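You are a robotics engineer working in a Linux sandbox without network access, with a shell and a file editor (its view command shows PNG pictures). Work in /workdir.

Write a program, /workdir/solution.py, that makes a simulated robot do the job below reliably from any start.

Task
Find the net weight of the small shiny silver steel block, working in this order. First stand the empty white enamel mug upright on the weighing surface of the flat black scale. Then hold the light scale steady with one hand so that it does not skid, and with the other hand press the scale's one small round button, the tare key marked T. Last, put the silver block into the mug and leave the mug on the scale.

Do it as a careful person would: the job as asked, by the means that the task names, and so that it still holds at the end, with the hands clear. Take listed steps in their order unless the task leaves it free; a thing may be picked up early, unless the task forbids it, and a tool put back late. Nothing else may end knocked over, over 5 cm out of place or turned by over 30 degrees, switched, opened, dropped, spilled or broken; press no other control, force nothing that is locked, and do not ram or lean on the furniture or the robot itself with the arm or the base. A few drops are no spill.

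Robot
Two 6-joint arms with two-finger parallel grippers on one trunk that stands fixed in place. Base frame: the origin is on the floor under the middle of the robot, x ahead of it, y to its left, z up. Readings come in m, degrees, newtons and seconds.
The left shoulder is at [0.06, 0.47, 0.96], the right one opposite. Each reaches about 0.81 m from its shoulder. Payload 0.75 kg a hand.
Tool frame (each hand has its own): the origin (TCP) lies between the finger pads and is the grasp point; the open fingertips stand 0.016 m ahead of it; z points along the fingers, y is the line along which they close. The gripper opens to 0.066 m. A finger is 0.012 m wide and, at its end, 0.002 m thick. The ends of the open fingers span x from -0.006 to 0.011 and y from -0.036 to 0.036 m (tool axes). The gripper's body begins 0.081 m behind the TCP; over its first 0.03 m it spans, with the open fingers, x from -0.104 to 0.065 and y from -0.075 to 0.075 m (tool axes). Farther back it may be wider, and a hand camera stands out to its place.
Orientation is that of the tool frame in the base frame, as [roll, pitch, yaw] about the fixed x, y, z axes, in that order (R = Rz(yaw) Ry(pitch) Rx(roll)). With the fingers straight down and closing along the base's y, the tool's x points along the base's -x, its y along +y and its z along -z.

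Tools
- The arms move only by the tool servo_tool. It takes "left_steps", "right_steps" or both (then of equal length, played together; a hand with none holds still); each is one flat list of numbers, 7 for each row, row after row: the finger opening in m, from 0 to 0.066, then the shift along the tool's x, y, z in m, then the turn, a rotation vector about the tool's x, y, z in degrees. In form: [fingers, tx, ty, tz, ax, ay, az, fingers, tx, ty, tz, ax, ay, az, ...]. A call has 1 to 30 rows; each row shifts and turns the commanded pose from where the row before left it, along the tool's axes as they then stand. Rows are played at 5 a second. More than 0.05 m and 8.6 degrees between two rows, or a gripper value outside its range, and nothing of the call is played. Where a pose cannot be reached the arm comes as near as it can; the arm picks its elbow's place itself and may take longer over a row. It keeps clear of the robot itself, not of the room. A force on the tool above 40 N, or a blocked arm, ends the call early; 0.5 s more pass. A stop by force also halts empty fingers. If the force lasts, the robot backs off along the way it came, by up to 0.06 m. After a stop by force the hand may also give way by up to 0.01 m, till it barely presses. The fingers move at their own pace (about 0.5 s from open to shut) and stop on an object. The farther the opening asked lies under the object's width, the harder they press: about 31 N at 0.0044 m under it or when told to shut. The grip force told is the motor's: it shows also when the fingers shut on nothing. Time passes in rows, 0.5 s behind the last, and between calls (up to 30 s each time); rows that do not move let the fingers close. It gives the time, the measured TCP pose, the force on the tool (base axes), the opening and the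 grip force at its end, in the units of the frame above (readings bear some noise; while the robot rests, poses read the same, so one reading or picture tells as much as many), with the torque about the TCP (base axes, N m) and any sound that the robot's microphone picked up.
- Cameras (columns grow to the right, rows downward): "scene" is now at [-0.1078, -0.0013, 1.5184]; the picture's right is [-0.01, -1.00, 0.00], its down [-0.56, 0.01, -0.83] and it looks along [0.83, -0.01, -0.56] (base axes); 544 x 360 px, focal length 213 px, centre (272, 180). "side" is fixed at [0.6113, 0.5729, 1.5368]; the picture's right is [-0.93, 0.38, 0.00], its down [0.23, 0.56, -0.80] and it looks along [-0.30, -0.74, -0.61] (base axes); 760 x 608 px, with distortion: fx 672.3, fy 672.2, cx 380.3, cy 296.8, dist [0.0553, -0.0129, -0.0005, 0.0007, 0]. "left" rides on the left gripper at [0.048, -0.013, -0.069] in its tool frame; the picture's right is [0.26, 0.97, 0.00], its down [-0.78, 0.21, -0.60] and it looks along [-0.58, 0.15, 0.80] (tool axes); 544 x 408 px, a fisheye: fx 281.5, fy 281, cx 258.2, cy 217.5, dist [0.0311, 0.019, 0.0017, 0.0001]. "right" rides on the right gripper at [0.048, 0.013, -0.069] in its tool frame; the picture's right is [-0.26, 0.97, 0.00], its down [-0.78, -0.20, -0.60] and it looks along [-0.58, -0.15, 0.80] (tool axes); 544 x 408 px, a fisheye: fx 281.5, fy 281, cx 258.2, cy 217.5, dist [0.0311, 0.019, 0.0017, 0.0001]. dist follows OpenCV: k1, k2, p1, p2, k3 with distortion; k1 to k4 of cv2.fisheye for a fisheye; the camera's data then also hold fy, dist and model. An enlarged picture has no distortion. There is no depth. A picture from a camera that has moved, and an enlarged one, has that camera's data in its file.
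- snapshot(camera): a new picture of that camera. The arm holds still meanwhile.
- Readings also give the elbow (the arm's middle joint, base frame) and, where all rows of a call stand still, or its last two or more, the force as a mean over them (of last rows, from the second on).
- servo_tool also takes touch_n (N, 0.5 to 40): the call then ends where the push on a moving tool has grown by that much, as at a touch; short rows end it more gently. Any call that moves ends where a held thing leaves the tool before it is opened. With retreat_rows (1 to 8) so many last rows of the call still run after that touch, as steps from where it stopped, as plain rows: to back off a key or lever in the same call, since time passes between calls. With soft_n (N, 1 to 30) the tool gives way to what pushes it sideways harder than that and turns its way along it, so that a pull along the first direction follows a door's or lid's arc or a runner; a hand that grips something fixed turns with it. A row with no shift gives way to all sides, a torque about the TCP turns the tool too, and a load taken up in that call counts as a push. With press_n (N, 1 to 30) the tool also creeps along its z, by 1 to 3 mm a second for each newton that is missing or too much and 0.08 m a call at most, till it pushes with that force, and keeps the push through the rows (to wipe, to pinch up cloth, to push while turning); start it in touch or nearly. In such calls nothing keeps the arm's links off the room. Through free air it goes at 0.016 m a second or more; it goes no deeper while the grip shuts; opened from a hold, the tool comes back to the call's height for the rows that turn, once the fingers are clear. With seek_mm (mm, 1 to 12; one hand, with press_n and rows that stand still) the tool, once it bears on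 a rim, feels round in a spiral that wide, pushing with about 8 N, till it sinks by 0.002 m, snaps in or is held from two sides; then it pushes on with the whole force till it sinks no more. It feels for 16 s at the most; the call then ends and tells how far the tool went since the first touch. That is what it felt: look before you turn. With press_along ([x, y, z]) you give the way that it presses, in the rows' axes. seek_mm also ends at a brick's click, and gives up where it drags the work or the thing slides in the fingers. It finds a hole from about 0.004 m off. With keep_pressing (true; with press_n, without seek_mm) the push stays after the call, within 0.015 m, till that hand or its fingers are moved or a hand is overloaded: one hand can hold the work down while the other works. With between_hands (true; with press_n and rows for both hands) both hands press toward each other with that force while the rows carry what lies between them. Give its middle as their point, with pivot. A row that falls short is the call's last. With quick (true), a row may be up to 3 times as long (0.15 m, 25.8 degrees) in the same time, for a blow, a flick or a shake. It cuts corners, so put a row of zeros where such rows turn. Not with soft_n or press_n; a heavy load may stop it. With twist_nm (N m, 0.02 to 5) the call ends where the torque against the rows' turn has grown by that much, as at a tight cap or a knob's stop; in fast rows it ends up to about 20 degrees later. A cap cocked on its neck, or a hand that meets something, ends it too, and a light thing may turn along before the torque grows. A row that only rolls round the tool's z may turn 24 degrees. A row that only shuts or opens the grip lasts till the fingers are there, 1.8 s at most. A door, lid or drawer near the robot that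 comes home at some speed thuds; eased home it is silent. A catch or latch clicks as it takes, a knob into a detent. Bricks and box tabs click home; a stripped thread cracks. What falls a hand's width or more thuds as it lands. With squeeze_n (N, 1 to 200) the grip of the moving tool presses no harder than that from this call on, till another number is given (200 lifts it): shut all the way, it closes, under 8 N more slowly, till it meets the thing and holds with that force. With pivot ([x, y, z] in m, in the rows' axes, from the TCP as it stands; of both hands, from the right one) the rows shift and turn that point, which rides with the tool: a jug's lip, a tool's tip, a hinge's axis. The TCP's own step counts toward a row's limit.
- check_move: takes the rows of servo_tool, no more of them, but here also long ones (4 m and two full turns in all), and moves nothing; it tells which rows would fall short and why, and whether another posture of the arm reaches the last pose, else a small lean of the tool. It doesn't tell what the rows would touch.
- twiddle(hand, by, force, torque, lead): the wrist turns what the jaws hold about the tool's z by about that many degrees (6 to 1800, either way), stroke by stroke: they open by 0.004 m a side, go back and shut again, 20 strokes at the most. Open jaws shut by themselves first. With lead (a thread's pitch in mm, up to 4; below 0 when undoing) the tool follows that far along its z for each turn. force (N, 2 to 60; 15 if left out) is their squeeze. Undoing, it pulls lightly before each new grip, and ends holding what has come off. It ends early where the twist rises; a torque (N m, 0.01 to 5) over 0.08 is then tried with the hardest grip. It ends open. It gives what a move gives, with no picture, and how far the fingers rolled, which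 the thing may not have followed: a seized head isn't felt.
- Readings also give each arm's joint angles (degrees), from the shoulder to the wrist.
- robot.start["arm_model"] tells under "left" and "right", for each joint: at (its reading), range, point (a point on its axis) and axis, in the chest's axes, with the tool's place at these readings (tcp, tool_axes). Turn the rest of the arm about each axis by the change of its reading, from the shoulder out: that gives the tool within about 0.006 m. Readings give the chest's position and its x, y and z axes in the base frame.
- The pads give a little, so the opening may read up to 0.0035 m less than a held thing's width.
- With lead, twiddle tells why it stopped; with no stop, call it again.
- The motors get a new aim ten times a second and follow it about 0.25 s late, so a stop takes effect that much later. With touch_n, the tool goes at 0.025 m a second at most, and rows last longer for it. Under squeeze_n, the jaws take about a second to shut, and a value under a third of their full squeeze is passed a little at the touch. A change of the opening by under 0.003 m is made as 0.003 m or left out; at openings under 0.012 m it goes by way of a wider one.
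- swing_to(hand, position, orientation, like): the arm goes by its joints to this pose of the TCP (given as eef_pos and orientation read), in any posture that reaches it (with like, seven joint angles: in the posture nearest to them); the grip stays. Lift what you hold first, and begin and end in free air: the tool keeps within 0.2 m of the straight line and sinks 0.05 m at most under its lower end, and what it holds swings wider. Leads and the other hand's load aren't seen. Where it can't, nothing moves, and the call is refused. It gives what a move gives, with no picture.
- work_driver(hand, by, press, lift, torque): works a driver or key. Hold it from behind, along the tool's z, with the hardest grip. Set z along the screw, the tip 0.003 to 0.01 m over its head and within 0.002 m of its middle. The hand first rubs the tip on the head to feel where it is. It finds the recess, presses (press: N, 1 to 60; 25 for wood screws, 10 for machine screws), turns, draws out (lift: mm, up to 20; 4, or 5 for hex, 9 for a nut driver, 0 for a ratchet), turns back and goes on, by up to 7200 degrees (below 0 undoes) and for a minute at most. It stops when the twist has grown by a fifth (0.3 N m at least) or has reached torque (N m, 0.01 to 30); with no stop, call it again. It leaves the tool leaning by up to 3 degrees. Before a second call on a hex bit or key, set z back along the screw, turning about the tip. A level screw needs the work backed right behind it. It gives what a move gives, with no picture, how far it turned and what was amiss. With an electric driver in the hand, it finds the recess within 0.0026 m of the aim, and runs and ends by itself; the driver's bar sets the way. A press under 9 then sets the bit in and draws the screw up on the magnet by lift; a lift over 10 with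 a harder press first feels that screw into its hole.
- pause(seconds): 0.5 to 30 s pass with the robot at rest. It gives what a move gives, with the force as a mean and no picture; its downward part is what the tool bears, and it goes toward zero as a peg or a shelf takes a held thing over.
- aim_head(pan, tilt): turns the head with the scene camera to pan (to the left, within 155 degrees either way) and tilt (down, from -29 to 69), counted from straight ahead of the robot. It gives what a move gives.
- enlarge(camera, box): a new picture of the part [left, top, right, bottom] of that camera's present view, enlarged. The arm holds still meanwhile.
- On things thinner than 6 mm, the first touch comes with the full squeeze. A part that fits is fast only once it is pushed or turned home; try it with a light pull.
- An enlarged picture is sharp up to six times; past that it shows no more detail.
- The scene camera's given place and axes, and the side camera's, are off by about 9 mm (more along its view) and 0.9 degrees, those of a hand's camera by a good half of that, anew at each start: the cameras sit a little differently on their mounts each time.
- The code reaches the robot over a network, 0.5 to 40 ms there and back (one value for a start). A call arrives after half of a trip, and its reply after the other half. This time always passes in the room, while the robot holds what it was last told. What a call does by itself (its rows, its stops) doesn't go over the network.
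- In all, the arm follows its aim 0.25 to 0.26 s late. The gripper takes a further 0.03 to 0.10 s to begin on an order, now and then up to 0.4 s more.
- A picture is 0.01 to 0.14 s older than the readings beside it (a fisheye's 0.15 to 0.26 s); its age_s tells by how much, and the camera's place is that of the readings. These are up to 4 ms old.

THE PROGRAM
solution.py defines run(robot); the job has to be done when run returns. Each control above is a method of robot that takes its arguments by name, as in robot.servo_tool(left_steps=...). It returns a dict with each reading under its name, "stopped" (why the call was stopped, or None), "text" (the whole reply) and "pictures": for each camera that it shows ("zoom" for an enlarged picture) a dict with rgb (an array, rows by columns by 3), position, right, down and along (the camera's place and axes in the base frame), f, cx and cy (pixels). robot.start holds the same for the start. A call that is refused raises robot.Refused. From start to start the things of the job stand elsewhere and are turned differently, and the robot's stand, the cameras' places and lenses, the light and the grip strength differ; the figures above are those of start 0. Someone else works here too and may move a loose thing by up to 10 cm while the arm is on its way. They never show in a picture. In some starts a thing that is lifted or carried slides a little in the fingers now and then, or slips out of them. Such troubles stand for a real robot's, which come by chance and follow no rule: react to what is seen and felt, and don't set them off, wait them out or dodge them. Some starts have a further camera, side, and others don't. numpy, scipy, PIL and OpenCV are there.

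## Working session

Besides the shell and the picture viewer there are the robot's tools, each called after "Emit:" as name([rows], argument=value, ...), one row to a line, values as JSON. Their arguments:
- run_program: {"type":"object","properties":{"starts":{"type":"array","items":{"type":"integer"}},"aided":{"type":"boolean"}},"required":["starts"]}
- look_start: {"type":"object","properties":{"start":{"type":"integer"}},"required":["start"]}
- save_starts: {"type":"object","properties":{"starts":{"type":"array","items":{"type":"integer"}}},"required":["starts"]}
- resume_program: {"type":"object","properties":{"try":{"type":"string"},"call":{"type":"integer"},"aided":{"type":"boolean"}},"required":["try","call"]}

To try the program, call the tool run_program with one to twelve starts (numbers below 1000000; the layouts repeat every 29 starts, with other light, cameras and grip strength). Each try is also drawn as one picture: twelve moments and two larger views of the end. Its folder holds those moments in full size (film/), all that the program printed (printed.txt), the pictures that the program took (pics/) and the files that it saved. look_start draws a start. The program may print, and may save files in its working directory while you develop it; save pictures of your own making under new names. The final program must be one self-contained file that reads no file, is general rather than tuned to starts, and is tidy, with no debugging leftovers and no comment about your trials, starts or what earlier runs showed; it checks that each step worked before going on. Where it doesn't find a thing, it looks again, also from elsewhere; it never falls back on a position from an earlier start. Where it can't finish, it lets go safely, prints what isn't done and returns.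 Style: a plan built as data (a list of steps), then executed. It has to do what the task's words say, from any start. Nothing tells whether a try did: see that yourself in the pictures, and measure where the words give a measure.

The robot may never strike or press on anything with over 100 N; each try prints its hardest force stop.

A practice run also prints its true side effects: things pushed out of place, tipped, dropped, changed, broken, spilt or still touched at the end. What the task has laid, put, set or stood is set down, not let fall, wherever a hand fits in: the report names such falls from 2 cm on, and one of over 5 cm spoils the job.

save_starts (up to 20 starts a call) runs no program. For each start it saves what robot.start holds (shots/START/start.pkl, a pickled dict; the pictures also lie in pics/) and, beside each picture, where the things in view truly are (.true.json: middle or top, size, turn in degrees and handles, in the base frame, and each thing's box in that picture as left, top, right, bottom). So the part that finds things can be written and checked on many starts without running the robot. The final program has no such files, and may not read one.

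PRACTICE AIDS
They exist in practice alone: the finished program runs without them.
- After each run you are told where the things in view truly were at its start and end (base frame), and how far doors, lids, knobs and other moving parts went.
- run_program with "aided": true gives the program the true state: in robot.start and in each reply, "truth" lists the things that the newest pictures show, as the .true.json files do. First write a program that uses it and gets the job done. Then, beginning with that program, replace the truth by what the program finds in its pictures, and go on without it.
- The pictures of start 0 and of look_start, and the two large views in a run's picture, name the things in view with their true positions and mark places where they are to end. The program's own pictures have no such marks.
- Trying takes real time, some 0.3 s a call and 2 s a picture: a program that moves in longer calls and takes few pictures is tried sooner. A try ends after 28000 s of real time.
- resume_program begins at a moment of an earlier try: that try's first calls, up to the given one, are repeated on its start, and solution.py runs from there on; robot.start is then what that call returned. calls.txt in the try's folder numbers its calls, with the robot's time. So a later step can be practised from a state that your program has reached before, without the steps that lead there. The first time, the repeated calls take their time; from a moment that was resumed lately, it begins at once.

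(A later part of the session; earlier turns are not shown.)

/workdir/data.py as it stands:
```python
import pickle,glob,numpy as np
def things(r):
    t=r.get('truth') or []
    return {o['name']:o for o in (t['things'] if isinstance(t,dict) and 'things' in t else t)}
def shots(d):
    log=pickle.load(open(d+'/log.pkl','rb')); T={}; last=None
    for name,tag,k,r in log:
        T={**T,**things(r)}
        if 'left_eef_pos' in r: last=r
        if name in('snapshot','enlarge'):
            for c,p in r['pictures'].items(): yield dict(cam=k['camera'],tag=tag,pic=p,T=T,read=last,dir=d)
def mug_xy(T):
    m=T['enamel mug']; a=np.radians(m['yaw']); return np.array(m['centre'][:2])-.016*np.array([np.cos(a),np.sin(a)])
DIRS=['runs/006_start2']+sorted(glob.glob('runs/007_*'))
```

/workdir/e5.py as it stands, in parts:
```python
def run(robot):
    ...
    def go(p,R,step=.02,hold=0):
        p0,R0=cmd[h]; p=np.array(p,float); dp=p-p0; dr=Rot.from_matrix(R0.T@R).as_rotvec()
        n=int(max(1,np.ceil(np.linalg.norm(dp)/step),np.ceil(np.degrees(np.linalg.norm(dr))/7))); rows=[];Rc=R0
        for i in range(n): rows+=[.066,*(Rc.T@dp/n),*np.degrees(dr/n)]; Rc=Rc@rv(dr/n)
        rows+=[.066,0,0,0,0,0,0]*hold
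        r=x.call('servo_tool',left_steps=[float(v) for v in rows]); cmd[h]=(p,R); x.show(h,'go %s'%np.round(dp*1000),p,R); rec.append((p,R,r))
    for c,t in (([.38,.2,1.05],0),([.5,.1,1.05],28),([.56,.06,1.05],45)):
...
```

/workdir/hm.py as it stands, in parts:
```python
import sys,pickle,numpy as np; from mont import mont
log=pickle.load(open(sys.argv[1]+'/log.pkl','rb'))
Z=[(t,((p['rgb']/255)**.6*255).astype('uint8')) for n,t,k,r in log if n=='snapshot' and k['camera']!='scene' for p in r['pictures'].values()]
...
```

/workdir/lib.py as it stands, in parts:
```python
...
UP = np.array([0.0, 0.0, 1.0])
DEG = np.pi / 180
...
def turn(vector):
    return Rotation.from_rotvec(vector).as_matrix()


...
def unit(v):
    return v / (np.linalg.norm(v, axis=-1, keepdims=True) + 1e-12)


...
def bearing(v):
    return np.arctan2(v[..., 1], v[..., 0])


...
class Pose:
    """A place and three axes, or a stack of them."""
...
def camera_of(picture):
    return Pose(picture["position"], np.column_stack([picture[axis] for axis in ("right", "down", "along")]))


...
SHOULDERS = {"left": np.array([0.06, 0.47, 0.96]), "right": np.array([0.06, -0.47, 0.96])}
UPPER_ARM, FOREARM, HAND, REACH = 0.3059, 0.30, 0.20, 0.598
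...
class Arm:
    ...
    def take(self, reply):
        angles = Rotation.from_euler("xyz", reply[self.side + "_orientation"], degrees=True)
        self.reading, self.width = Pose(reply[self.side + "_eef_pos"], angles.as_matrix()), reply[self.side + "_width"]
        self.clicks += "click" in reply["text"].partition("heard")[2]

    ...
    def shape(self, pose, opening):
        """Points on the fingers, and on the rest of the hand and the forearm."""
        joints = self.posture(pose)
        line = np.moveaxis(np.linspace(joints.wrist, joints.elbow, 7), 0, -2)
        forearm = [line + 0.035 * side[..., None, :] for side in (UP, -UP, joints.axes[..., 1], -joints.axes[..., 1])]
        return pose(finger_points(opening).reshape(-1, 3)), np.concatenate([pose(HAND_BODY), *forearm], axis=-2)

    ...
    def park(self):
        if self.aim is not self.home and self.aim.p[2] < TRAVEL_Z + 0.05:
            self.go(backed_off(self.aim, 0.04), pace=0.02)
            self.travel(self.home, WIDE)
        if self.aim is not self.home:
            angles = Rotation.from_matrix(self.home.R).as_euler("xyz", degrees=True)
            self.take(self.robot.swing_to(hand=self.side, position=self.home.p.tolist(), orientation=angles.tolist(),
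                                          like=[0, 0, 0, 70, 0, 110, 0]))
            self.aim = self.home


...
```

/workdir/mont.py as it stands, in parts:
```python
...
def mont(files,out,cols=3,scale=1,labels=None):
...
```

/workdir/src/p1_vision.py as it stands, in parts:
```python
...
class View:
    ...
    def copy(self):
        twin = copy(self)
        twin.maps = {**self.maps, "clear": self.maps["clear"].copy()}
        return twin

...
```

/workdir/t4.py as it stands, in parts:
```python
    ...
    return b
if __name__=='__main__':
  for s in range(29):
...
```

View /workdir/runs/012_start1/film.png

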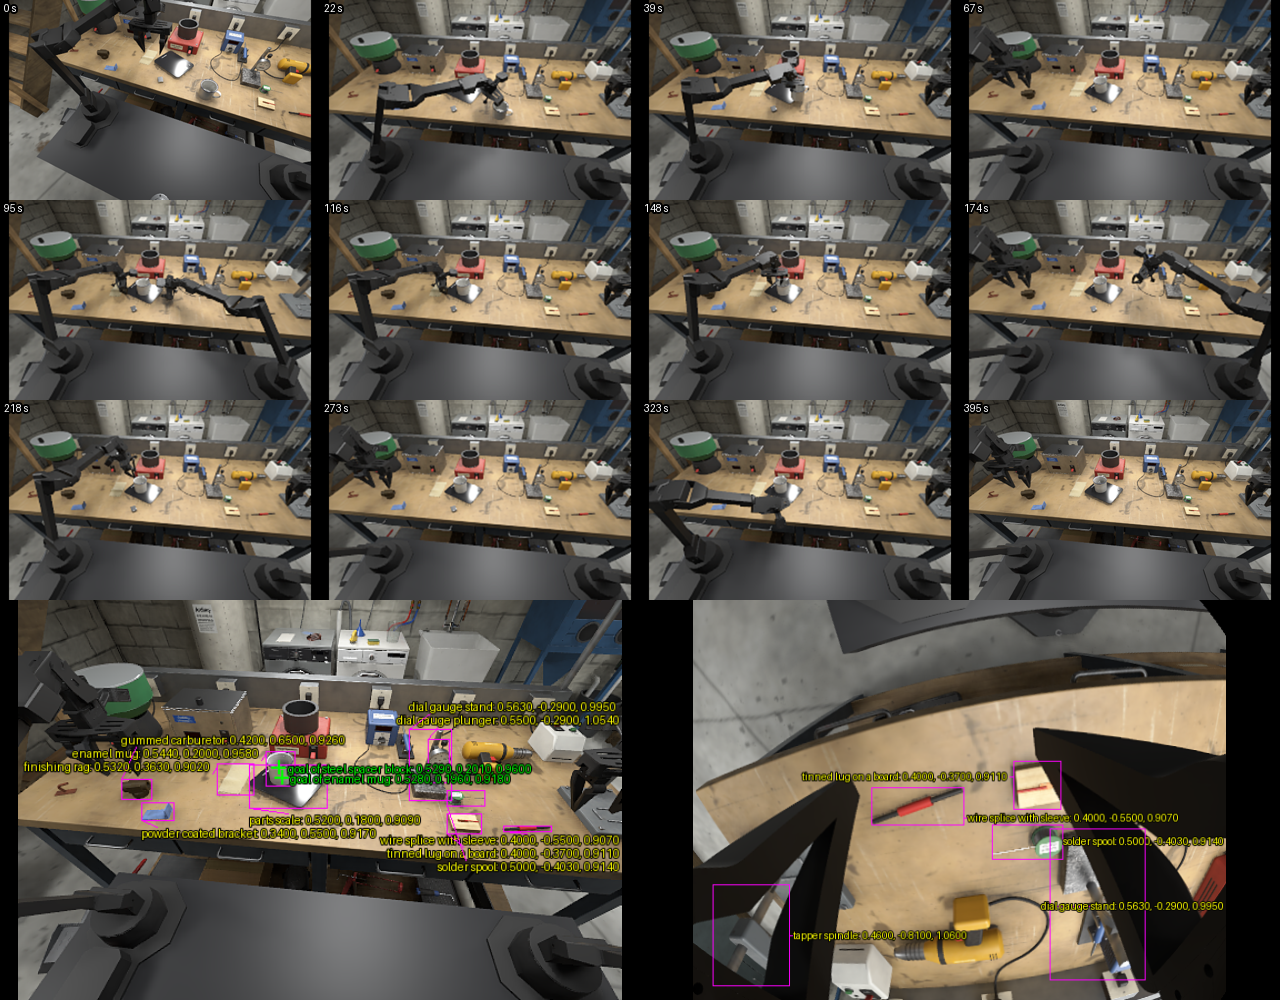

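```bash
cd /workdir; cut -c1-170 runs/012_start1/notes.txt | head -130
```

```text
  6   4.1      locate scale 1.00 180/180
  7   4.1      locate mug 1.00 84/84
  8   4.1      locate mug 1.00 84/84
  9   4.1      locate block 1.00 44/44
  9   4.1 SURVEY scale [11.7 -5.7  0. ] -0.7 mug [ 7.7 -5.4  0.4] 2.0 block [11.4 -3.7  0.9] -2.7 end 0.2
 10  10.1    travel l[t20 r123 s0.561] [ 514.5  215.9 1061.3] sag [ 0.4  0.5 -3. ] rot [ 0.2  0.4 -0. ]
 13  11.1      locate scale 1.00 152/180
 13  11.1      lean l seen [-3.8  0.9  3.1] sd [0.3 0.3 0.1] offs [ 0.1 -0.6 -3.1 -0.8 -2.9]
 14  11.1      locate mug 1.00 27/84
 14  11.1   MEASURE l scale scale [-1.7  0.6 -6.2] -1.2 mug [-5.2  7.6 -3.4] 2.0 block [-1.9  2.6 -5.3] -2.7
 15  14.6    travel l[t20 r158 s0.572] [ 327.8  -13.  1070.2] sag [ 0.2  1.6 -8.6] rot [ 1.   0.5 -0.2]
 18  15.6      locate scale None
 19  15.6      locate mug 1.00 84/84
 19  15.6   MEASURE l mug scale [-1.7  0.6 -6.2] -1.2 mug [ 0.4  2.  -1.2] 2.0 block [-1.9  2.6 -5.3] -2.7
 19  15.6   plan Move 1.0 l[t30 r85 s0.517] grip t30
 20  22.1    travel l[t30 r13 s0.539] [ 375.4  -24.5 1015.9] sag [ -0.6  -2.6 -26.6] rot [ 2.6  1.5 -0.2]
 23  23.1      locate scale 1.00 53/180
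 24  23.1      locate mug 1.00 67/84
 24  23.1   MEASURE l mug scale [ 7.7  0.3 -5.2] -1.1 mug [-0.6  3.  -2.5] 2.0 block [ 7.5  2.3 -4.4] -2.7
 25  24.4      nudge l miss [-0.4  0.8 -5.9] sag [ -1.1  -1.7 -33.2] rot [ 3.1  1.6 -0.3] F [-1.2, 1.6, -9.8] w 0.0659
 26  25.7    grip l (0.044,) w 0.044 0.0 sag [ -0.9  -2.1 -28.3]
 27  26.8      nudge l miss [-1.4  0.4 23. ] sag [-2.5 -1.2 -5.4] rot [ 0.7  0.3 -0.5] F [3.4, -7.5, 7.4] w 0.044
 28  27.7      nudge l miss [-0.   0.5  2.7] sag [-2.6 -0.6 -2.8] rot [ 0.4  0.1 -0.4] F [3.0, -5.0, 7.2] w 0.044
 29  28.7      nudge l miss [ 0.3 -0.3  0.4] sag [-2.3 -0.9 -2.3] rot [ 0.4  0.1 -0.3] F [2.4, -4.2, 6.6] w 0.044
 30  29.4      nudge l miss [-0.4  0.4 -0.7] sag [-2.7 -0.5 -3.1] rot [ 0.4  0.1 -0.2] F [2.9, -5.2, 7.3] w 0.044
 31  30.7    grip l (0,) w 0.0045 24.3 sag [-2.6 -1.  -3.7]
 32  31.8      nudge l miss [ -0.1   2.5 -13.4] sag [ -2.6   1.2 -17. ] rot [ 1.5  1.  -0.2] F [-11.7, 18.2, -8.0] w 0.0045
 33  32.5      nudge l miss [1.1 0.3 5.3] sag [ -1.5   1.6 -11.7] rot [ 1.1  0.8 -0.2] F [-13.3, 24.1, -9.1] w 0.0045
 34  33.5      nudge l miss [ -0.3  -3.7 -20.1] sag [ -1.9  -3.  -31.6] rot [ 2.9  1.8 -0.7] F [15.2, -26.6, 3.3] w 0.0045
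 35  34.4      nudge l miss [ 2.  -1.9  1.8] sag [ -0.3  -5.1 -29.9] rot [ 2.2  1.3 -0.8] F [15.3, -23.7, 2.6] w 0.0045
 36  35.4      nudge l miss [-0.4  0.4  1.6] sag [ -0.9  -5.3 -28.3] rot [ 2.3  1.8 -1.1] F [13.9, -22.0, 2.5] w 0.0045
 37  36.2      nudge l miss [1.1 1.  0.9] sag [ -0.   -4.8 -27.3] rot [ 2.3  1.8 -0.7] F [15.3, -21.6, 1.6] w 0.0045
 38  37.2      nudge l miss [0.7 0.3 0.6] sag [  0.4  -5.  -26.8] rot [ 2.1  1.5 -0.7] F [13.6, -20.7, 1.9] w 0.0045
 39  38.1      nudge l miss [-0.3  0.3  0.4] sag [  0.1  -5.3 -26.4] rot [ 2.1  1.7 -1. ] F [14.7, -20.0, 1.3] w 0.0045
 40  39.0      nudge l miss [-0.1  0.2  1.1] sag [ -0.1  -5.8 -25.3] rot [ 2.   1.7 -0.7] F [14.5, -17.7, 1.3] w 0.0045
 41  39.9      nudge l miss [-0.3  1.5  0.5] sag [ -0.3  -4.8 -24.8] rot [ 1.9  2.  -0.8] F [10.8, -12.3, -0.6] w 0.0045
 42  40.8      nudge l miss [-1.8  0.9  2. ] sag [ -2.   -4.4 -22.8] rot [ 1.7  1.9 -0.7] F [3.3, -3.6, -5.2] w 0.0045
 43  41.7      nudge l miss [-1.8  2.   4.4] sag [ -3.7  -2.9 -18.5] rot [ 1.3  1.7 -0.8] F [-7.8, 7.4, -8.3] w 0.0045
 44  42.6      nudge l miss [-0.1  1.7 10. ] sag [-3.8 -1.5 -8.5] rot [ 0.5  1.  -1. ] F [-9.8, 10.1, -3.3] w 0.0045
 45  43.5      nudge l miss [0.3 0.6 1.3] sag [-3.3 -1.3 -7.2] rot [ 0.3  1.  -1. ] F [-10.8, 9.5, -3.6] w 0.0045
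 46  44.5      nudge l miss [-0.8  0.3 -1.5] sag [-3.8 -1.5 -8.8] rot [ 0.3  1.2 -0.7] F [-17.1, 15.2, -8.0] w 0.0045
 47  45.4      nudge l miss [2.7 1.7 5.7] sag [-1.1  0.3 -3.1] rot [-0.1  0.8  0. ] F [4.1, -2.9, 5.8] w 0.0045
 48  46.1      nudge l miss [ 1.3 -0.   0.4] sag [ 0.1  0.3 -2.7] rot [-0.1  0.5  0.4] F [6.3, -6.1, 8.2] w 0.0045
 49  46.8      nudge l miss [ 1.4 -1.7  7.7] sag [ 1.2 -1.4  5. ] rot [-0.3 -0.5  0. ] F [10.6, -11.8, 17.1] w 0.0045
 50  48.1    grip l (np.float64(0.03),) w 0.0306 0.0 sag [-0.7 -1.4 -1.5]
 52  53.1    travel l[t0 r0 s0.443] [ 250.  470. 1160.] sag [ 4.3 -0.7 -2.5] rot [0.2 0.6 0.1]
 55  53.9      locate scale 0.84 151/180
 56  53.9      locate mug 1.00 84/84
 57  53.9      locate block 1.00 44/44
 57  53.9 SURVEY scale [11.9 -5.7  0. ] -0.6 mug [14.7 -6.1  0.5] -1.0 block [11.5 -3.7  1. ] -2.9 end 1.9
 57  53.9   plan Tare 2.9
 58  59.7    travel r[t39 r14 s0.547] [ 437.1  -15.  1094.6] sag [-1.4 -4.1 -9.2] rot [-1.   0.7 -0.4]
 61  60.8      locate scale 0.98 95/180
 61  60.8      lean r seen [-2.4  0.6  1.7] sd [0.3 0.3 0.3] offs [ 0.1  1.3 -0.3  0.9 -1.4]
 62  60.8      locate mug 1.00 84/84
 62  60.8   MEASURE r scale scale [1.6 3.1 1.7] -1.1 mug [ 1.4 -0.7  3.9] -1.0 block [1.2 5.1 2.7] -2.9
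 64  66.5    travel r[t0 r0 s0.443] [ 250. -470. 1160.] sag [ 4.2  0.4 -3.9] rot [-0.   0.8  0. ]
 66  72.0    travel l[t20 r122 s0.551] [ 504.5  224.7 1063.1] sag [ 0.3  1.3 -3.2] rot [0.3 0.4 0. ]
 69  73.0      locate scale 1.00 120/180
 69  73.0      lean l seen [-0.2 -0.1  0. ] sd [0.4 0.3 0.1] offs [ 0.1 -0.7 -3.1 -0.8 -2.9]
 70  73.0      locate mug 0.99 83/84
 70  73.0   MEASURE l scale scale [-1.   0.8 -5.6] -1.1 mug [0.7 2.1 1.3] -1.0 block [-1.4  2.8 -4.6] -2.9
 70  73.0   plan Tare 2.6
 72  81.0    travel l[t9 r55 s0.489] [495.8 303.  965.5] sag [ 0.1  0.  -6.9] rot [0.5 1.  0.3]
 75  82.0      locate scale 1.00 50/180
 76  82.0      locate mug None
 76  82.0   MEASURE l scale scale [-1.8  0.8 -3.5] -0.8 mug [-0.2  2.1  3.4] -1.0 block [-2.2  2.9 -2.6] -2.9
 77  82.8      nudge l miss [-2.7  1.4 -9.8] sag [ -2.2   1.4 -17.9] rot [ 0.7  1.9 -0.2] F [-8.5, 3.8, -8.0] w 0.0659
 78  83.8      nudge l miss [ 3.1  0.7 17.2] sag [ 0.4  2.2 -0.7] rot [ 0.2  0.2 -0. ] F [4.7, -0.6, 7.0] w 0.0659
 79  84.7      nudge l miss [ 0.6 -0.1  0.1] sag [ 1.   2.  -0.6] rot [0.2 0.2 0.2] F [5.5, -0.9, 5.8] w 0.0659
 80  85.4      nudge l miss [-0.4  0.5 -0.7] sag [ 0.7  2.5 -1.3] rot [0.3 0.2 0.4] F [3.8, -1.5, 6.9] w 0.0659
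 81  86.1      nudge l miss [-0.2 -0.5 -0.1] sag [ 0.5  2.  -1.4] rot [0.3 0.3 0.5] F [4.2, -0.5, 7.4] w 0.0659
 82  89.4    grip l (0, 4) w 0.0478 4.8 sag [ 0.7  2.2 -3.2]
 83  95.1    travel r[t48 r59 s0.566] [509.8  61.2 973.4] sag [  0.6  -2.  -33.2] rot [-2.4  1.8 -0.1]
 86  96.1      locate scale 0.93 71/180
 87  96.1      locate mug None
 87  96.1   MEASURE r scale scale [-2.8 -0.4  6.3] -0.4 mug [-1.2  0.9 13.2] -1.0 block [-3.2  1.6  7.2] -2.9
 88  97.5      nudge r miss [  0.6   0.  -11.1] sag [  1.3  -1.8 -44.3] rot [-3.   2.4 -0.4] F [1.4, -0.3, -8.5] w 0.0659
 89  99.0    grip r (0,) w 0.0 18.9 sag [  0.3  -0.3 -40.8]
 91 101.0      nudge r miss [-2.  -2.6 28.4] sag [ -1.9  -3.2 -12.8] rot [-1.3  1.1 -0. ] F [-17.9, -19.1, -1.7] w 0.0
 92 102.1      nudge r miss [1.7 1.1 6.5] sag [-0.4 -2.3 -6.4] rot [-0.7  0.5 -0. ] F [2.8, 1.4, 5.9] w 0.0
 93 102.8      nudge r miss [ 0.6  0.  -4.2] sag [  0.3  -2.2 -10.6] rot [-0.9  0.8 -0.1] F [4.5, 5.0, 4.7] w 0.0
 94 103.5      nudge r miss [ 0.2 -0.4 -4.7] sag [  0.5  -2.6 -15.3] rot [-0.9  0.9 -0.2] F [0.4, -0.5, 1.6] w 0.0
 95 104.2      nudge r miss [-1.3 -0.6 -4.3] sag [ -0.7  -3.1 -19.5] rot [-1.3  1.3 -0.1] F [-13.9, -16.1, -2.9] w 0.0
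 96 104.9      nudge r miss [-0.4 -0.4  7.6] sag [ -1.2  -3.6 -12. ] rot [-0.9  0.9  0. ] F [-19.3, -21.7, -2.0] w 0.0
 97 105.7      nudge r miss [0.7 0.7 0.5] sag [ -0.5  -2.9 -11.5] rot [-1.1  1.  -0.1] F [-8.8, -10.1, 1.9] w 0.0
 98 106.5      nudge r miss [0.3 0.2 3.7] sag [-0.2 -2.7 -7.9] rot [-0.9  0.7 -0.1] F [-5.4, -6.0, 3.3] w 0.0
 99 107.3      nudge r miss [ 0.9  0.5 -0.1] sag [ 0.7 -2.3 -8. ] rot [-0.7  0.7 -0.1] F [3.6, 3.9, 4.8] w 0.0
100 108.0    !! servo_tool None : click
100 108.0      nudge r miss [ 0.9  1.2 -0.7] sag [ 1.6 -1.2 -8.8] rot [-0.4  0.5 -0.1] F [13.8, 15.2, 8.8] w 0.0
103 115.8    travel r[t0 r0 s0.443] [ 250. -470. 1160.] sag [ 3.7  0.6 -5.5] rot [-0.3  1.2  0.4]
105 117.9    grip l (0.066,) w 0.0658 0.1 sag [-1.1  1.8 -4.8]
107 123.3    travel l[t0 r0 s0.443] [ 250.  470. 1160.] sag [ 3.6 -1.8 -2.8] rot [-0.1  0.8 -0.4]
110 124.1      locate scale 0.86 155/180
111 124.1      locate mug 0.92 77/84
112 124.1      locate block 1.00 44/44
112 124.1 SURVEY scale [11.  -6.1  0. ] -0.7 mug [13.1 -6.   0.6] -1.0 block [11.  -3.9  0.9] -2.8 end 4.0
113 130.2    travel l[t19 r145 s0.539] [ 500.6  207.1 1061.3] sag [ 0.5  1.4 -3.5] rot [0.2 0.6 0.1]
116 131.2      locate scale 0.92 124/180
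116 131.2      lean l seen [-0.3 -0.2  0.2] sd [0.3 0.3 0.1] offs [ 0.1 -0.8 -3.2 -0.8 -3. ]
117 131.2      locate mug 1.00 84/84
117 131.2   MEASURE l scale scale [-0.4  0.8 -5.1] -0.8 mug [1.4 1.7 1.7] -1.0 block [-0.4  3.1 -4.2] -2.8
118 133.3    travel l[t19 r147 s0.539] [ 477.1  209.3 1093.2] sag [  5.9  -1.5 -20. ] rot [ 1.   1.8 -0.2]
121 134.3      locate scale 1.00 111/180
121 134.3      lean l seen [-0.1  0.1 -0. ] sd [0.4 0.4 0.1] offs [ 0.1 -0.8 -3.2 -0.8 -3. ]
122 134.3      locate mug 1.00 84/84
122 134.3   MEASURE l mug scale [-0.2  0.5 -5.2] -0.7 mug [1.1 1.5 2.5] -1.0 block [-0.2  2.7 -4.3] -2.8
122 134.3   plan Move 0.3 l[t12 r52 s0.535] grip t12
123 139.7    travel l[t12 r43 s0.546] [ 496.   218.8 1039.6] sag [  2.8  -1.2 -17.9] rot [ 1.1  2.  -0.1]
126 140.7      locate scale 1.00 71/180
127 140.7      locate mug 0.97 67/84
127 140.7   MEASURE l mug scale [ 1.4  1.3 -0.2] -0.4 mug [-0.5  1.2  2.5] -1.0 block [1.4 3.6 0.7] -2.8
128 141.7      nudge l miss [-0.4  0.6 -6.5] sag [  1.9  -0.6 -27.4] rot [1.5 2.7 0.1] F [-2.3, 3.0, -8.7] w 0.0658
129 143.0    grip l (0.044,) w 0.0438 0.0 sag [  1.9  -0.7 -24. ]
130 144.1      nudge l miss [-0.4 -1.9  5.4] sag [  1.3  -2.6 -18.6] rot [ 1.4  1.9 -0.4] F [19.6, -13.6, 7.4] w 0.0438
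131 144.8      nudge l miss [-0.3  0.  -2.3] sag [  1.   -2.6 -20.9] rot [ 1.6  2.1 -0.4] F [21.3, -14.3, 6.3] w 0.0438
132 145.5      nudge l miss [-0.9 -0.4  1.7] sag [  0.1  -3.  -19.2] rot [ 1.4  2.  -0.5] F [19.6, -14.5, 5.7] w 0.0438
133 146.2      nudge l miss [0.3 0.7 0. ] sag [  0.4  -2.3 -19.1] rot [ 1.3  1.9 -0.4] F [18.7, -14.1, 5.5] w 0.0438
134 146.9      nudge l miss [ 0.7 -0.1  2.6] sag [  0.9  -2.3 -16.5] rot [ 1.1  1.6 -0.5] F [16.2, -12.7, 5.7] w 0.0438
135 147.7      nudge l miss [-0.6  0.7 -2.8] sag [  0.4  -1.7 -19.4] rot [ 1.3  1.9 -0.5] F [18.7, -12.2, 4.6] w 0.0438
136 148.4      nudge l miss [-1.4  1.4 -2.7] sag [ -0.9  -0.3 -22.1] rot [ 1.5  2.1 -0.5] F [-6.9, 4.8, -7.9] w 0.0438
137 149.1      nudge l miss [0.1 0.4 3.6] sag [ -0.9   0.2 -18.5] rot [ 1.2  1.8 -0.4] F [-10.3, 6.5, -8.7] w 0.0438
138 149.8      nudge l miss [ 0.9 -0.1  3.8] sag [ -0.    0.1 -14.7] rot [ 1.   1.6 -0.4] F [8.0, -4.8, 2.4] w 0.0438
139 151.1    grip l (0,) w 0.0042 24.4 sag [ -0.1  -0.6 -14. ]
140 151.8      nudge l miss [-1.1  0.6 -5.8] sag [ -1.1  -0.1 -19.8] rot [ 1.4  1.9 -0.1] F [-12.7, 7.2, -10.7] w 0.0035
141 152.5      nudge l miss [ 0.3 -0.3  4.9] sag [ -0.9  -0.3 -14.9] rot [ 1.1  1.5 -0.1] F [-15.6, 11.9, -10.2] w 0.0035
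142 153.2      nudge l miss [-1.4 -1.   5.8] sag [-2.4 -1.1 -9.2] rot [ 0.7  1.1 -0.8] F [-21.2, 14.1, -11.9] w 0.0035
143 154.0      nudge l miss [0.2 0.2 0.1] sag [-2.3 -1.  -9.1] rot [ 0.8  1.  -0.8] F [-21.8, 14.1, -9.7] w 0.003
144 154.9      nudge l miss [3.2 0.2 2.3] sag [ 0.9 -0.7 -6.7] rot [ 0.4  0.9 -0.3] F [10.9, -7.3, 9.1] w 0.003
145 155.6      nudge l miss [ 2.   1.5 -2.6] sag [ 2.9  0.8 -9.3] rot [0.4 0.8 0.2] F [19.4, -11.7, 12.5] w 0.0037
```

```bash
cd /workdir; grep -v "nudge\|lean" runs/012_start1/notes.txt | cut -c1-150 | sed -n '82,400p' | grep -n "SETBACK\|plan\|SURVEY\|click\|None" | head -40; tail -22 runs/012_start1/notes.txt | cut -c1-150
cat > lag.py <<'EOF'
import sys,pickle
from lib import *
np.set_printoptions(precision=1,suppress=True,linewidth=200,formatter={'float':lambda v:'%5.1f'%v})
def joints(side,P):
    S=SHOULDERS[side]; z=P.R[:,2]; w=P.p-HAND*z; sp=w-S; st=np.linalg.norm(sp); ac=unit(np.cross(UP,sp))
    al=(UPPER_ARM**2-FOREARM**2+st**2)/(2*st); e=S+al*unit(sp)+np.sqrt(max(UPPER_ARM**2-al**2,0))*np.cross(unit(sp),ac)
    f=unit(w-e); h=unit(np.cross(f,z)); u=unit(e-S)
    sg=lambda a,b,n: np.arctan2(np.cross(a,b)@n,a@b)
    return np.array([-bearing(sp),sg(UP,u,ac),sg(u,f,ac),sg(ac,h,f),sg(f,z,h),sg(h,P.R[:,1],z)])/DEG
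def replay(d):
    aim={}; q={}
    for i,(n,t,k,r) in enumerate(pickle.load(open(d+'/log.pkl','rb'))):
        if n=='swing_to': h=k['hand']; aim[h]=Pose(k['position'],Rotation.from_euler('xyz',k['orientation'],degrees=True).as_matrix())
        elif n=='servo_tool':
            h='left' if 'left_steps' in k else 'right'
            for row in np.reshape(k[h+'_steps'],(-1,7)): aim[h]=aim[h]*Pose(row[1:4],turn(row[4:]*DEG))
        else: continue
        P=Pose(r[h+'_eef_pos'],Rotation.from_euler('xyz',r[h+'_orientation'],degrees=True).as_matrix()); m=joints(h,P)
        yield i+1,h,m,m-q.get(h,m),joints(h,aim[h])-m,r
        q[h]=m
        if r['stopped']: aim[h]=P
if __name__=='__main__':
    for i,h,m,dq,lag,r in replay(sys.argv[1]):
        if int(sys.argv[2])<=i<=int(sys.argv[3]): print(i,h[0],'moved',dq,'lag',lag)
EOF
python3 lag.py runs/012_start1 20 34;python3 lag.py runs/012_start1 83 100; python3 lag.py runs/012_start1 123 138
```

```text
6:170 184.8   plan Tare 2.7
8:175 193.7      locate scale None
10:176 193.7 SETBACK the scale is not where it was
15:183 199.8 SURVEY scale [12.  -5.7  0. ] -0.6 mug [15.3 -5.6  0.7] -9.0 block [11.7 -3.6  1. ] -2.9 end 6.9
16:183 199.8   plan Tare 2.7
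26:196 218.9   plan Tare 2.7
34:213 242.2      locate mug None
37:226 253.8    !! servo_tool None : click
38:230 256.6    !! servo_tool None : click
45:243 273.4 SURVEY scale [12.2 -6.1  0. ] -0.4 mug [15.5 -5.7  0.7] -9.0 block [11.9 -3.5  1. ] -2.9 end 10.0
53:255 294.6      locate mug None
55:255 294.6   plan Move 2.6 l[t23 r0 s0.523] grip t39
59:261 302.9      locate mug None
64:272 316.7      locate scale None
65:273 316.7      locate mug None
66:273 316.7 SETBACK the mug is not where it was
73:288 337.2 SURVEY scale [12.2 -6.1  0. ] -0.4 mug [15.4 -5.8  0.7] -9.0 block [11.7 -4.   1. ] -2.2 end 12.9
81:299 354.6      locate mug None
83:299 354.6   plan Move 2.6 l[t23 r0 s0.517] grip t39
87:306 366.7      locate mug None
92:317 381.1      locate scale None
102:335 394.8 SURVEY scale [12.3 -6.1  0. ] -0.5 mug [14.6 -5.7  1. ] -11.0 end 15.3
311 371.6      nudge l miss [-0.1 -0.3  1.5] sag [-1.9 -1.8 -0. ] rot [0.1 0.2 0.2] F [0.6, -4.6, 6.5] w 0.0579
312 372.3      nudge l miss [0.5 0.2 0. ] sag [-1.4 -1.5  0. ] rot [0.1 0.1 0.1] F [0.7, -4.3, 6.6] w 0.0579
313 374.0    grip l (0,) w 0.0294 23.9 sag [-1.  -1.2 -0.5]
314 380.1    travel l[t23 r0 s0.550] [ 530.8  197.8 1075.2] sag [ -0.6  -2.  -10.1] rot [ 0.8  0.9 -0.5]
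317 381.1      locate scale None
318 381.1      locate mug 1.00 40/84
318 381.1   MEASURE l mug scale [ 6.7 -3.9  5.9] -0.4 mug [-0.3  0.1  2.4] -9.0 block [-168.3   17.  -135.4] 58.5
319 382.0      nudge l miss [  2.4  -1.7 -17.5] sag [  2.3  -4.  -27.5] rot [ 1.8  2.6 -0.4] F [23.3, -15.5, 6.4] w 0.0294
320 383.1      nudge l miss [-2.1  1.6 11.5] sag [ -0.   -2.2 -16. ] rot [ 1.1  1.6 -0.3] F [13.8, -9.3, 5.7] w 0.0294
321 383.8      nudge l miss [-0.7  0.8  4.1] sag [ -0.9  -1.3 -11.9] rot [ 0.8  1.2 -0.3] F [9.4, -6.8, 5.1] w 0.0294
322 384.9      nudge l miss [-0.5  0.6  8.3] sag [-1.5 -0.6 -3.7] rot [ 0.5  0.6 -0.3] F [4.0, -2.6, 6.4] w 0.0294
323 385.6      nudge l miss [ 0.5 -0.2  0.2] sag [-1.1 -0.9 -3.4] rot [ 0.4  0.5 -0.3] F [4.7, -3.2, 6.2] w 0.0294
324 386.3      nudge l miss [-0.3  0.2 -0.4] sag [-1.3 -0.6 -3.8] rot [ 0.5  0.6 -0.2] F [3.6, -3.4, 5.9] w 0.0294
325 387.6    grip l (0.0354,) w 0.0355 0.0 sag [-1.  -0.7 -4.7]
328 394.0    travel l[t0 r0 s0.443] [ 250.  470. 1160.] sag [ 4.  -1.2 -3.4] rot [ 0.1  0.8 -0.2]
331 394.8      locate scale 0.84 152/180
332 394.8      locate mug 1.00 84/84
333 394.8      locate block 0.77 34/44
334 394.8      locate block 0.94 32/34
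335 394.8      locate block 0.88 23/26
335 394.8 SURVEY scale [12.3 -6.1  0. ] -0.5 mug [14.6 -5.7  1. ] -11.0 end 15.3
335 394.8 END
20 l moved [  1.2   0.6  15.4  14.0 -24.6 145.6] lag [ -0.2  -2.9   0.6   0.1  -0.8  -0.1]
25 l moved [ -0.1  -0.5  -3.0  -0.2   4.0   0.7] lag [ -0.3  -2.8  -0.7  -0.3  -0.2   0.4]
26 l moved [ -0.0  -0.4   0.0  -0.0  -0.3   0.0] lag [ -0.3  -2.4  -0.7  -0.2   0.1   0.4]
27 l moved [ -0.2  -0.0   1.6  -0.1  -3.7  -0.1] lag [ -0.3  -0.5   0.1  -0.1  -0.4   0.1]
28 l moved [ -0.2   0.2   3.7   0.3  -4.2  -0.4] lag [ -0.2  -0.2  -0.1   0.0  -0.2  -0.1]
29 l moved [ -0.0   1.1   0.5   0.2  -1.5  -0.4] lag [ -0.3  -0.3   0.2  -0.1  -0.4   0.1]
30 l moved [ -0.0   0.2   0.8   0.1  -1.0  -0.2] lag [ -0.3  -0.2  -0.1  -0.1  -0.2   0.2]
31 l moved [ -0.1   0.1  -0.1  -0.4  -0.1  -0.0] lag [ -0.2  -0.3  -0.0   0.3  -0.2   0.2]
32 l moved [ -0.0   0.0  -6.3  -0.4   7.6   1.3] lag [ -0.1  -0.9  -1.1   0.1   0.1   0.0]
33 l moved [  0.0   0.3  -3.9  -0.2   3.1   0.4] lag [ -0.0  -0.4  -1.0   0.1   0.1   0.1]
34 l moved [ -0.6  -0.0   4.4   3.2  -1.2  -6.5] lag [ -0.3  -3.1   0.1   0.2  -0.5  -0.4]
83 r moved [-48.4  73.2 -41.8   8.8 -79.0 -58.9] lag [ -0.1  -2.6  -0.1   0.2  -0.2   0.0]
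88 r moved [ -0.1  -0.4  -5.9  -1.4   7.1   1.8] lag [ -0.1  -2.9  -1.3   0.4   0.4  -0.4]
89 r moved [ -0.0  -0.0  -0.5   0.6   0.3  -0.5] lag [ -0.1  -2.9  -0.8  -0.1   0.1   0.1]
91 r moved [  0.0   0.9  -2.7   0.1  -0.1  -0.2] lag [ -0.1  -0.1  -1.4  -0.2  -0.2   0.2]
92 r moved [ -0.0   1.5   1.8   0.7  -4.1  -0.9] lag [ -0.1  -0.1  -0.6  -0.1  -0.2   0.2]
93 r moved [ -0.0   0.1   1.6   0.2  -1.4  -0.2] lag [ -0.2  -0.6  -0.2  -0.1  -0.4   0.0]
94 r moved [ -0.0  -0.1   0.3  -0.0  -0.1   0.1] lag [ -0.2  -0.8  -0.8  -0.3   0.3   0.2]
95 r moved [ -0.1   0.0  -0.4  -0.1   0.9   0.2] lag [ -0.2  -0.9  -1.2  -0.4   0.2   0.3]
96 r moved [  0.0   1.0  -2.1  -0.0   0.6  -0.0] lag [ -0.2  -0.1  -1.5  -0.5   0.3   0.5]
97 r moved [ -0.0   0.9  -0.4  -0.1  -0.3   0.1] lag [ -0.2  -0.5  -0.5  -0.1  -0.5   0.1]
98 r moved [ -0.0   0.2   0.0   0.0  -0.6  -0.1] lag [ -0.2  -0.3  -0.4  -0.1  -0.5   0.1]
99 r moved [  0.0   0.3   0.3   0.2  -0.7  -0.2] lag [ -0.2  -0.5  -0.0  -0.1  -0.5   0.1]
100 r moved [ -0.0   0.1   0.9   0.3  -1.4  -0.3] lag [ -0.2  -0.8   0.1  -0.3   0.1   0.2]
123 l moved [  5.4   8.0  -3.3  18.5   4.0 105.1] lag [  0.2  -2.4   0.7   0.3  -0.6  -0.2]
128 l moved [  0.2  -0.0  -2.2   0.0   3.0   0.1] lag [  0.2  -2.5  -1.0   0.3   0.3   0.3]
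129 l moved [  0.1  -0.0  -0.6   0.2   0.5   0.2] lag [  0.1  -2.5  -0.4   0.1  -0.2   0.1]
130 l moved [  0.0  -0.1   4.3   0.1  -4.8  -0.4] lag [ -0.2  -2.4   0.6   0.0  -0.6  -0.0]
131 l moved [ -0.2  -0.1   1.5   0.0  -1.2  -0.0] lag [ -0.2  -2.6   0.4  -0.0  -0.5  -0.0]
132 l moved [ -0.0  -0.1   1.2  -0.1  -1.4  -0.1] lag [ -0.3  -2.4   0.4   0.1  -0.5  -0.0]
133 l moved [ -0.2  -0.0   0.3  -0.0  -0.5   0.0] lag [ -0.2  -2.3   0.2   0.1  -0.3   0.0]
134 l moved [  0.0  -0.1   0.6   0.1  -0.9  -0.1] lag [ -0.2  -2.1   0.4   0.0  -0.3  -0.1]
135 l moved [ -0.0  -0.0   1.0  -0.0  -0.7  -0.1] lag [ -0.1  -2.2   0.1   0.1  -0.2  -0.2]
136 l moved [ -0.0  -0.0  -0.0   0.0   0.3   0.0] lag [ -0.1  -2.0  -0.7   0.0   0.1  -0.1]
137 l moved [ -0.0   0.0  -1.2  -0.0   0.8   0.0] lag [ -0.0  -1.6  -0.8   0.1   0.1  -0.0]
138 l moved [ -0.0  -0.0   0.0  -0.0  -0.3  -0.0] lag [  0.1  -1.6  -0.1   0.1  -0.2  -0.2]
```

```bash
cd /workdir; cat > pv.py <<'EOF'
# montage of the program's pictures with fits: pv.py RUN cols scale [call numbers]
import sys,pickle,numpy as np,cv2; from mont import mont
log=pickle.load(open(sys.argv[1]+'/log.pkl','rb')); want=[int(a) for a in sys.argv[4:]]
ims=[];lab=[];cur=None
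for i,(n,t,k,r) in enumerate(log):
    if n in('snapshot','enlarge'):
        cur=None
        if (not want and k['camera']!='scene') or i+1 in want:
            cur=((list(r['pictures'].values())[0]['rgb']/255)**.75*255).astype('uint8').copy(); ims.append(cur); lab.append('%d %s'%(i+1,k['camera']))
    elif n=='locate' and cur is not None:
        if r['points'] is not None:
            for u in r['points']:
                if np.abs(u).max()<2000: cv2.circle(cur,(int(u[0]),int(u[1])),1,{'scale':(0,255,0),'mug':(255,0,255),'block':(255,0,0)}[t],-1)
        m=np.unpackbits(k['clear'])[:cur.shape[0]*cur.shape[1]].reshape(cur.shape[:2])
        cv2.drawContours(cur,cv2.findContours(1-m,cv2.RETR_LIST,cv2.CHAIN_APPROX_SIMPLE)[0],-1,(0,255,255),1)
mont(ims,'/tmp/b.png',int(sys.argv[2]),float(sys.argv[3]),lab)
EOF
python3 pv.py runs/012_start1 4 .75 12 22 74 85 174 252 271 316
python3 - <<'EOF'
import pickle,numpy as np
from data import *
last=None
for i,(n,t,k,r) in enumerate(pickle.load(open('/workdir/runs/012_start1/log.pkl','rb'))):
    T=things(r)
    if 'enamel mug' in T and i<60:
        v=(np.round(mug_xy(T),3).tolist(),T['enamel mug']['centre'][2],T['enamel mug']['yaw'],T['enamel mug']['tilt'])
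        if v!=last: print(i+1,v,r.get('left_eef_pos'))
        last=v
    if i>318 and 'steel spacer block' in T: print(i+1,n,T['steel spacer block'])
EOF
```

```text
1 ([0.349, -0.058], 0.94, -110.0, 0) [0.2545, 0.4685, 1.1571]
31 ([0.353, -0.059], 0.94, -107.0, 0) [0.382, -0.0324, 0.9698]
32 ([0.353, -0.055], 0.969, -107.0, 2) [0.3824, -0.0301, 1.0001]
33 ([0.355, -0.057], 0.988, -107.0, 2) [0.3836, -0.0322, 1.0188]
34 ([0.365, -0.042], 0.96, -101.0, 4) [0.3925, -0.0152, 0.9935]
35 ([0.38, -0.021], 0.982, -94.0, 3) [0.4045, 0.008, 1.0153]
36 ([0.39, -0.0], 0.981, -88.0, 4) [0.412, 0.0312, 1.0152]
37 ([0.405, 0.019], 0.979, -81.0, 4) [0.4231, 0.0526, 1.0145]
38 ([0.419, 0.037], 0.977, -74.0, 4) [0.4322, 0.0724, 1.0141]
39 ([0.431, 0.057], 0.976, -68.0, 4) [0.4407, 0.0927, 1.0139]
40 ([0.445, 0.077], 0.976, -61.0, 4) [0.4502, 0.1127, 1.0146]
41 ([0.458, 0.098], 0.975, -54.0, 4) [0.4594, 0.134, 1.014]
42 ([0.47, 0.118], 0.975, -47.0, 4) [0.4671, 0.1533, 1.0155]
43 ([0.484, 0.14], 0.977, -41.0, 4) [0.4762, 0.1741, 1.0178]
44 ([0.499, 0.16], 0.983, -34.0, 3) [0.4867, 0.1936, 1.0234]
45 ([0.512, 0.181], 0.974, -27.0, 3) [0.4962, 0.2121, 1.0147]
46 ([0.524, 0.202], 0.971, -20.0, 3) [0.5042, 0.2312, 1.0119]
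47 ([0.525, 0.201], 0.963, -19.0, 2) [0.5047, 0.2301, 1.0037]
48 ([0.524, 0.2], 0.959, -19.0, 2) [0.5032, 0.2284, 0.9984]
49 ([0.526, 0.199], 0.958, -19.0, 0) [0.505, 0.2284, 0.996]
320 servo_tool {'name': 'steel spacer block', 'centre': [0.531, 0.196, 1.012], 'size': [0.04, 0.03, 0.015], 'yaw': -30.0, 'tilt': 69, 'foot_top_z': [0.991, 1.033]}
321 servo_tool {'name': 'steel spacer block', 'centre': [0.532, 0.195, 1.005], 'size': [0.04, 0.03, 0.015], 'yaw': -30.0, 'tilt': 70, 'foot_top_z': [0.984, 1.026]}
322 servo_tool {'name': 'steel spacer block', 'centre': [0.536, 0.193, 0.989], 'size': [0.04, 0.03, 0.015], 'yaw': -30.0, 'tilt': 70, 'foot_top_z': [0.968, 1.011]}
323 servo_tool {'name': 'steel spacer block', 'centre': [0.537, 0.192, 0.981], 'size': [0.04, 0.03, 0.015], 'yaw': -30.0, 'tilt': 70, 'foot_top_z': [0.96, 1.003]}
324 servo_tool {'name': 'steel spacer block', 'centre': [0.538, 0.192, 0.971], 'size': [0.04, 0.03, 0.015], 'yaw': -30.0, 'tilt': 70, 'foot_top_z': [0.949, 0.992]}
325 servo_tool {'name': 'steel spacer block', 'centre': [0.537, 0.208, 0.947], 'size': [0.04, 0.03, 0.015], 'yaw': 54.0, 'tilt': 90, 'foot_top_z': [0.922, 0.971]}
326 servo_tool {'name': 'steel spacer block', 'centre': [0.537, 0.208, 0.947], 'size': [0.04, 0.03, 0.015], 'yaw': 55.0, 'tilt': 90, 'foot_top_z': [0.922, 0.971]}
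327 servo_tool {'name': 'steel spacer block', 'centre': [0.537, 0.208, 0.947], 'size': [0.04, 0.03, 0.015], 'yaw': 55.0, 'tilt': 90, 'foot_top_z': [0.922, 0.971]}
328 servo_tool {'name': 'steel spacer block', 'centre': [0.537, 0.208, 0.947], 'size': [0.04, 0.03, 0.015], 'yaw': 55.0, 'tilt': 90, 'foot_top_z': [0.922, 0.971]}
329 swing_to {'name': 'steel spacer block', 'centre': [0.537, 0.208, 0.947], 'size': [0.04, 0.03, 0.015], 'yaw': 55.0, 'tilt': 90, 'foot_top_z': [0.922, 0.971]}
330 enlarge {'name': 'steel spacer block', 'centre': [0.537, 0.208, 0.947], 'size': [0.04, 0.03, 0.015], 'yaw': 55.0, 'tilt': 90, 'foot_top_z': [0.922, 0.971]}
```

View /tmp/b.png

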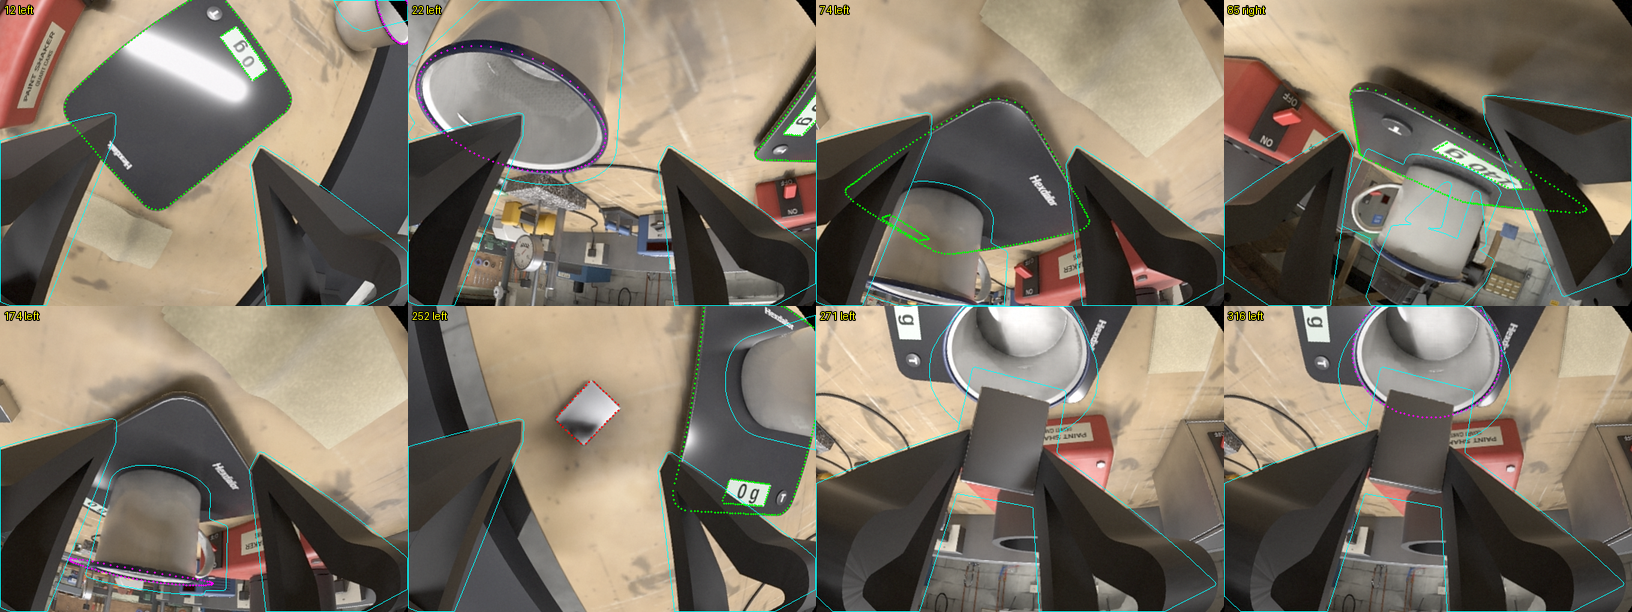

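```bash
cd /workdir; cat > tr.py <<'EOF'
# true motion of the three things in an aided run: tr.py RUN [threshold mm]
import pickle,sys,numpy as np
from data import *
last={}; th=float(sys.argv[2]) if len(sys.argv)>2 else 2
for i,(n,t,k,r) in enumerate(pickle.load(open(sys.argv[1]+'/log.pkl','rb'))):
    T=things(r)
    for name in('enamel mug','parts scale','steel spacer block'):
        if name in T:
            o=T[name]; p=np.array([*(mug_xy(T) if 'mug' in name else o['centre'][:2]),o['centre'][2]])*1e3
            if name not in last or np.linalg.norm(p-last[name])>th:
                if len(sys.argv)<4 or int(sys.argv[3])<=i+1<=int(sys.argv[4]): print(i+1,n[:5],name.split()[-1],p.round().astype(int),o['yaw'],o['tilt'])
                last[name]=p
EOF
python3 tr.py runs/012_start1 1.5 49 170
```

```text
49 servo mug [526 199 958] -19.0 0
66 servo mug [504 178 958] -19.0 0
140 servo mug [502 184 968] -16.0 6
141 servo mug [504 183 978] -16.0 6
142 servo mug [513 191 979] -12.0 6
143 servo mug [527 201 976] -6.0 5
144 servo mug [529 200 960] -6.0 4
147 servo mug [528 198 958] -5.0 0
150 servo mug [524 200 958] -7.0 0
```

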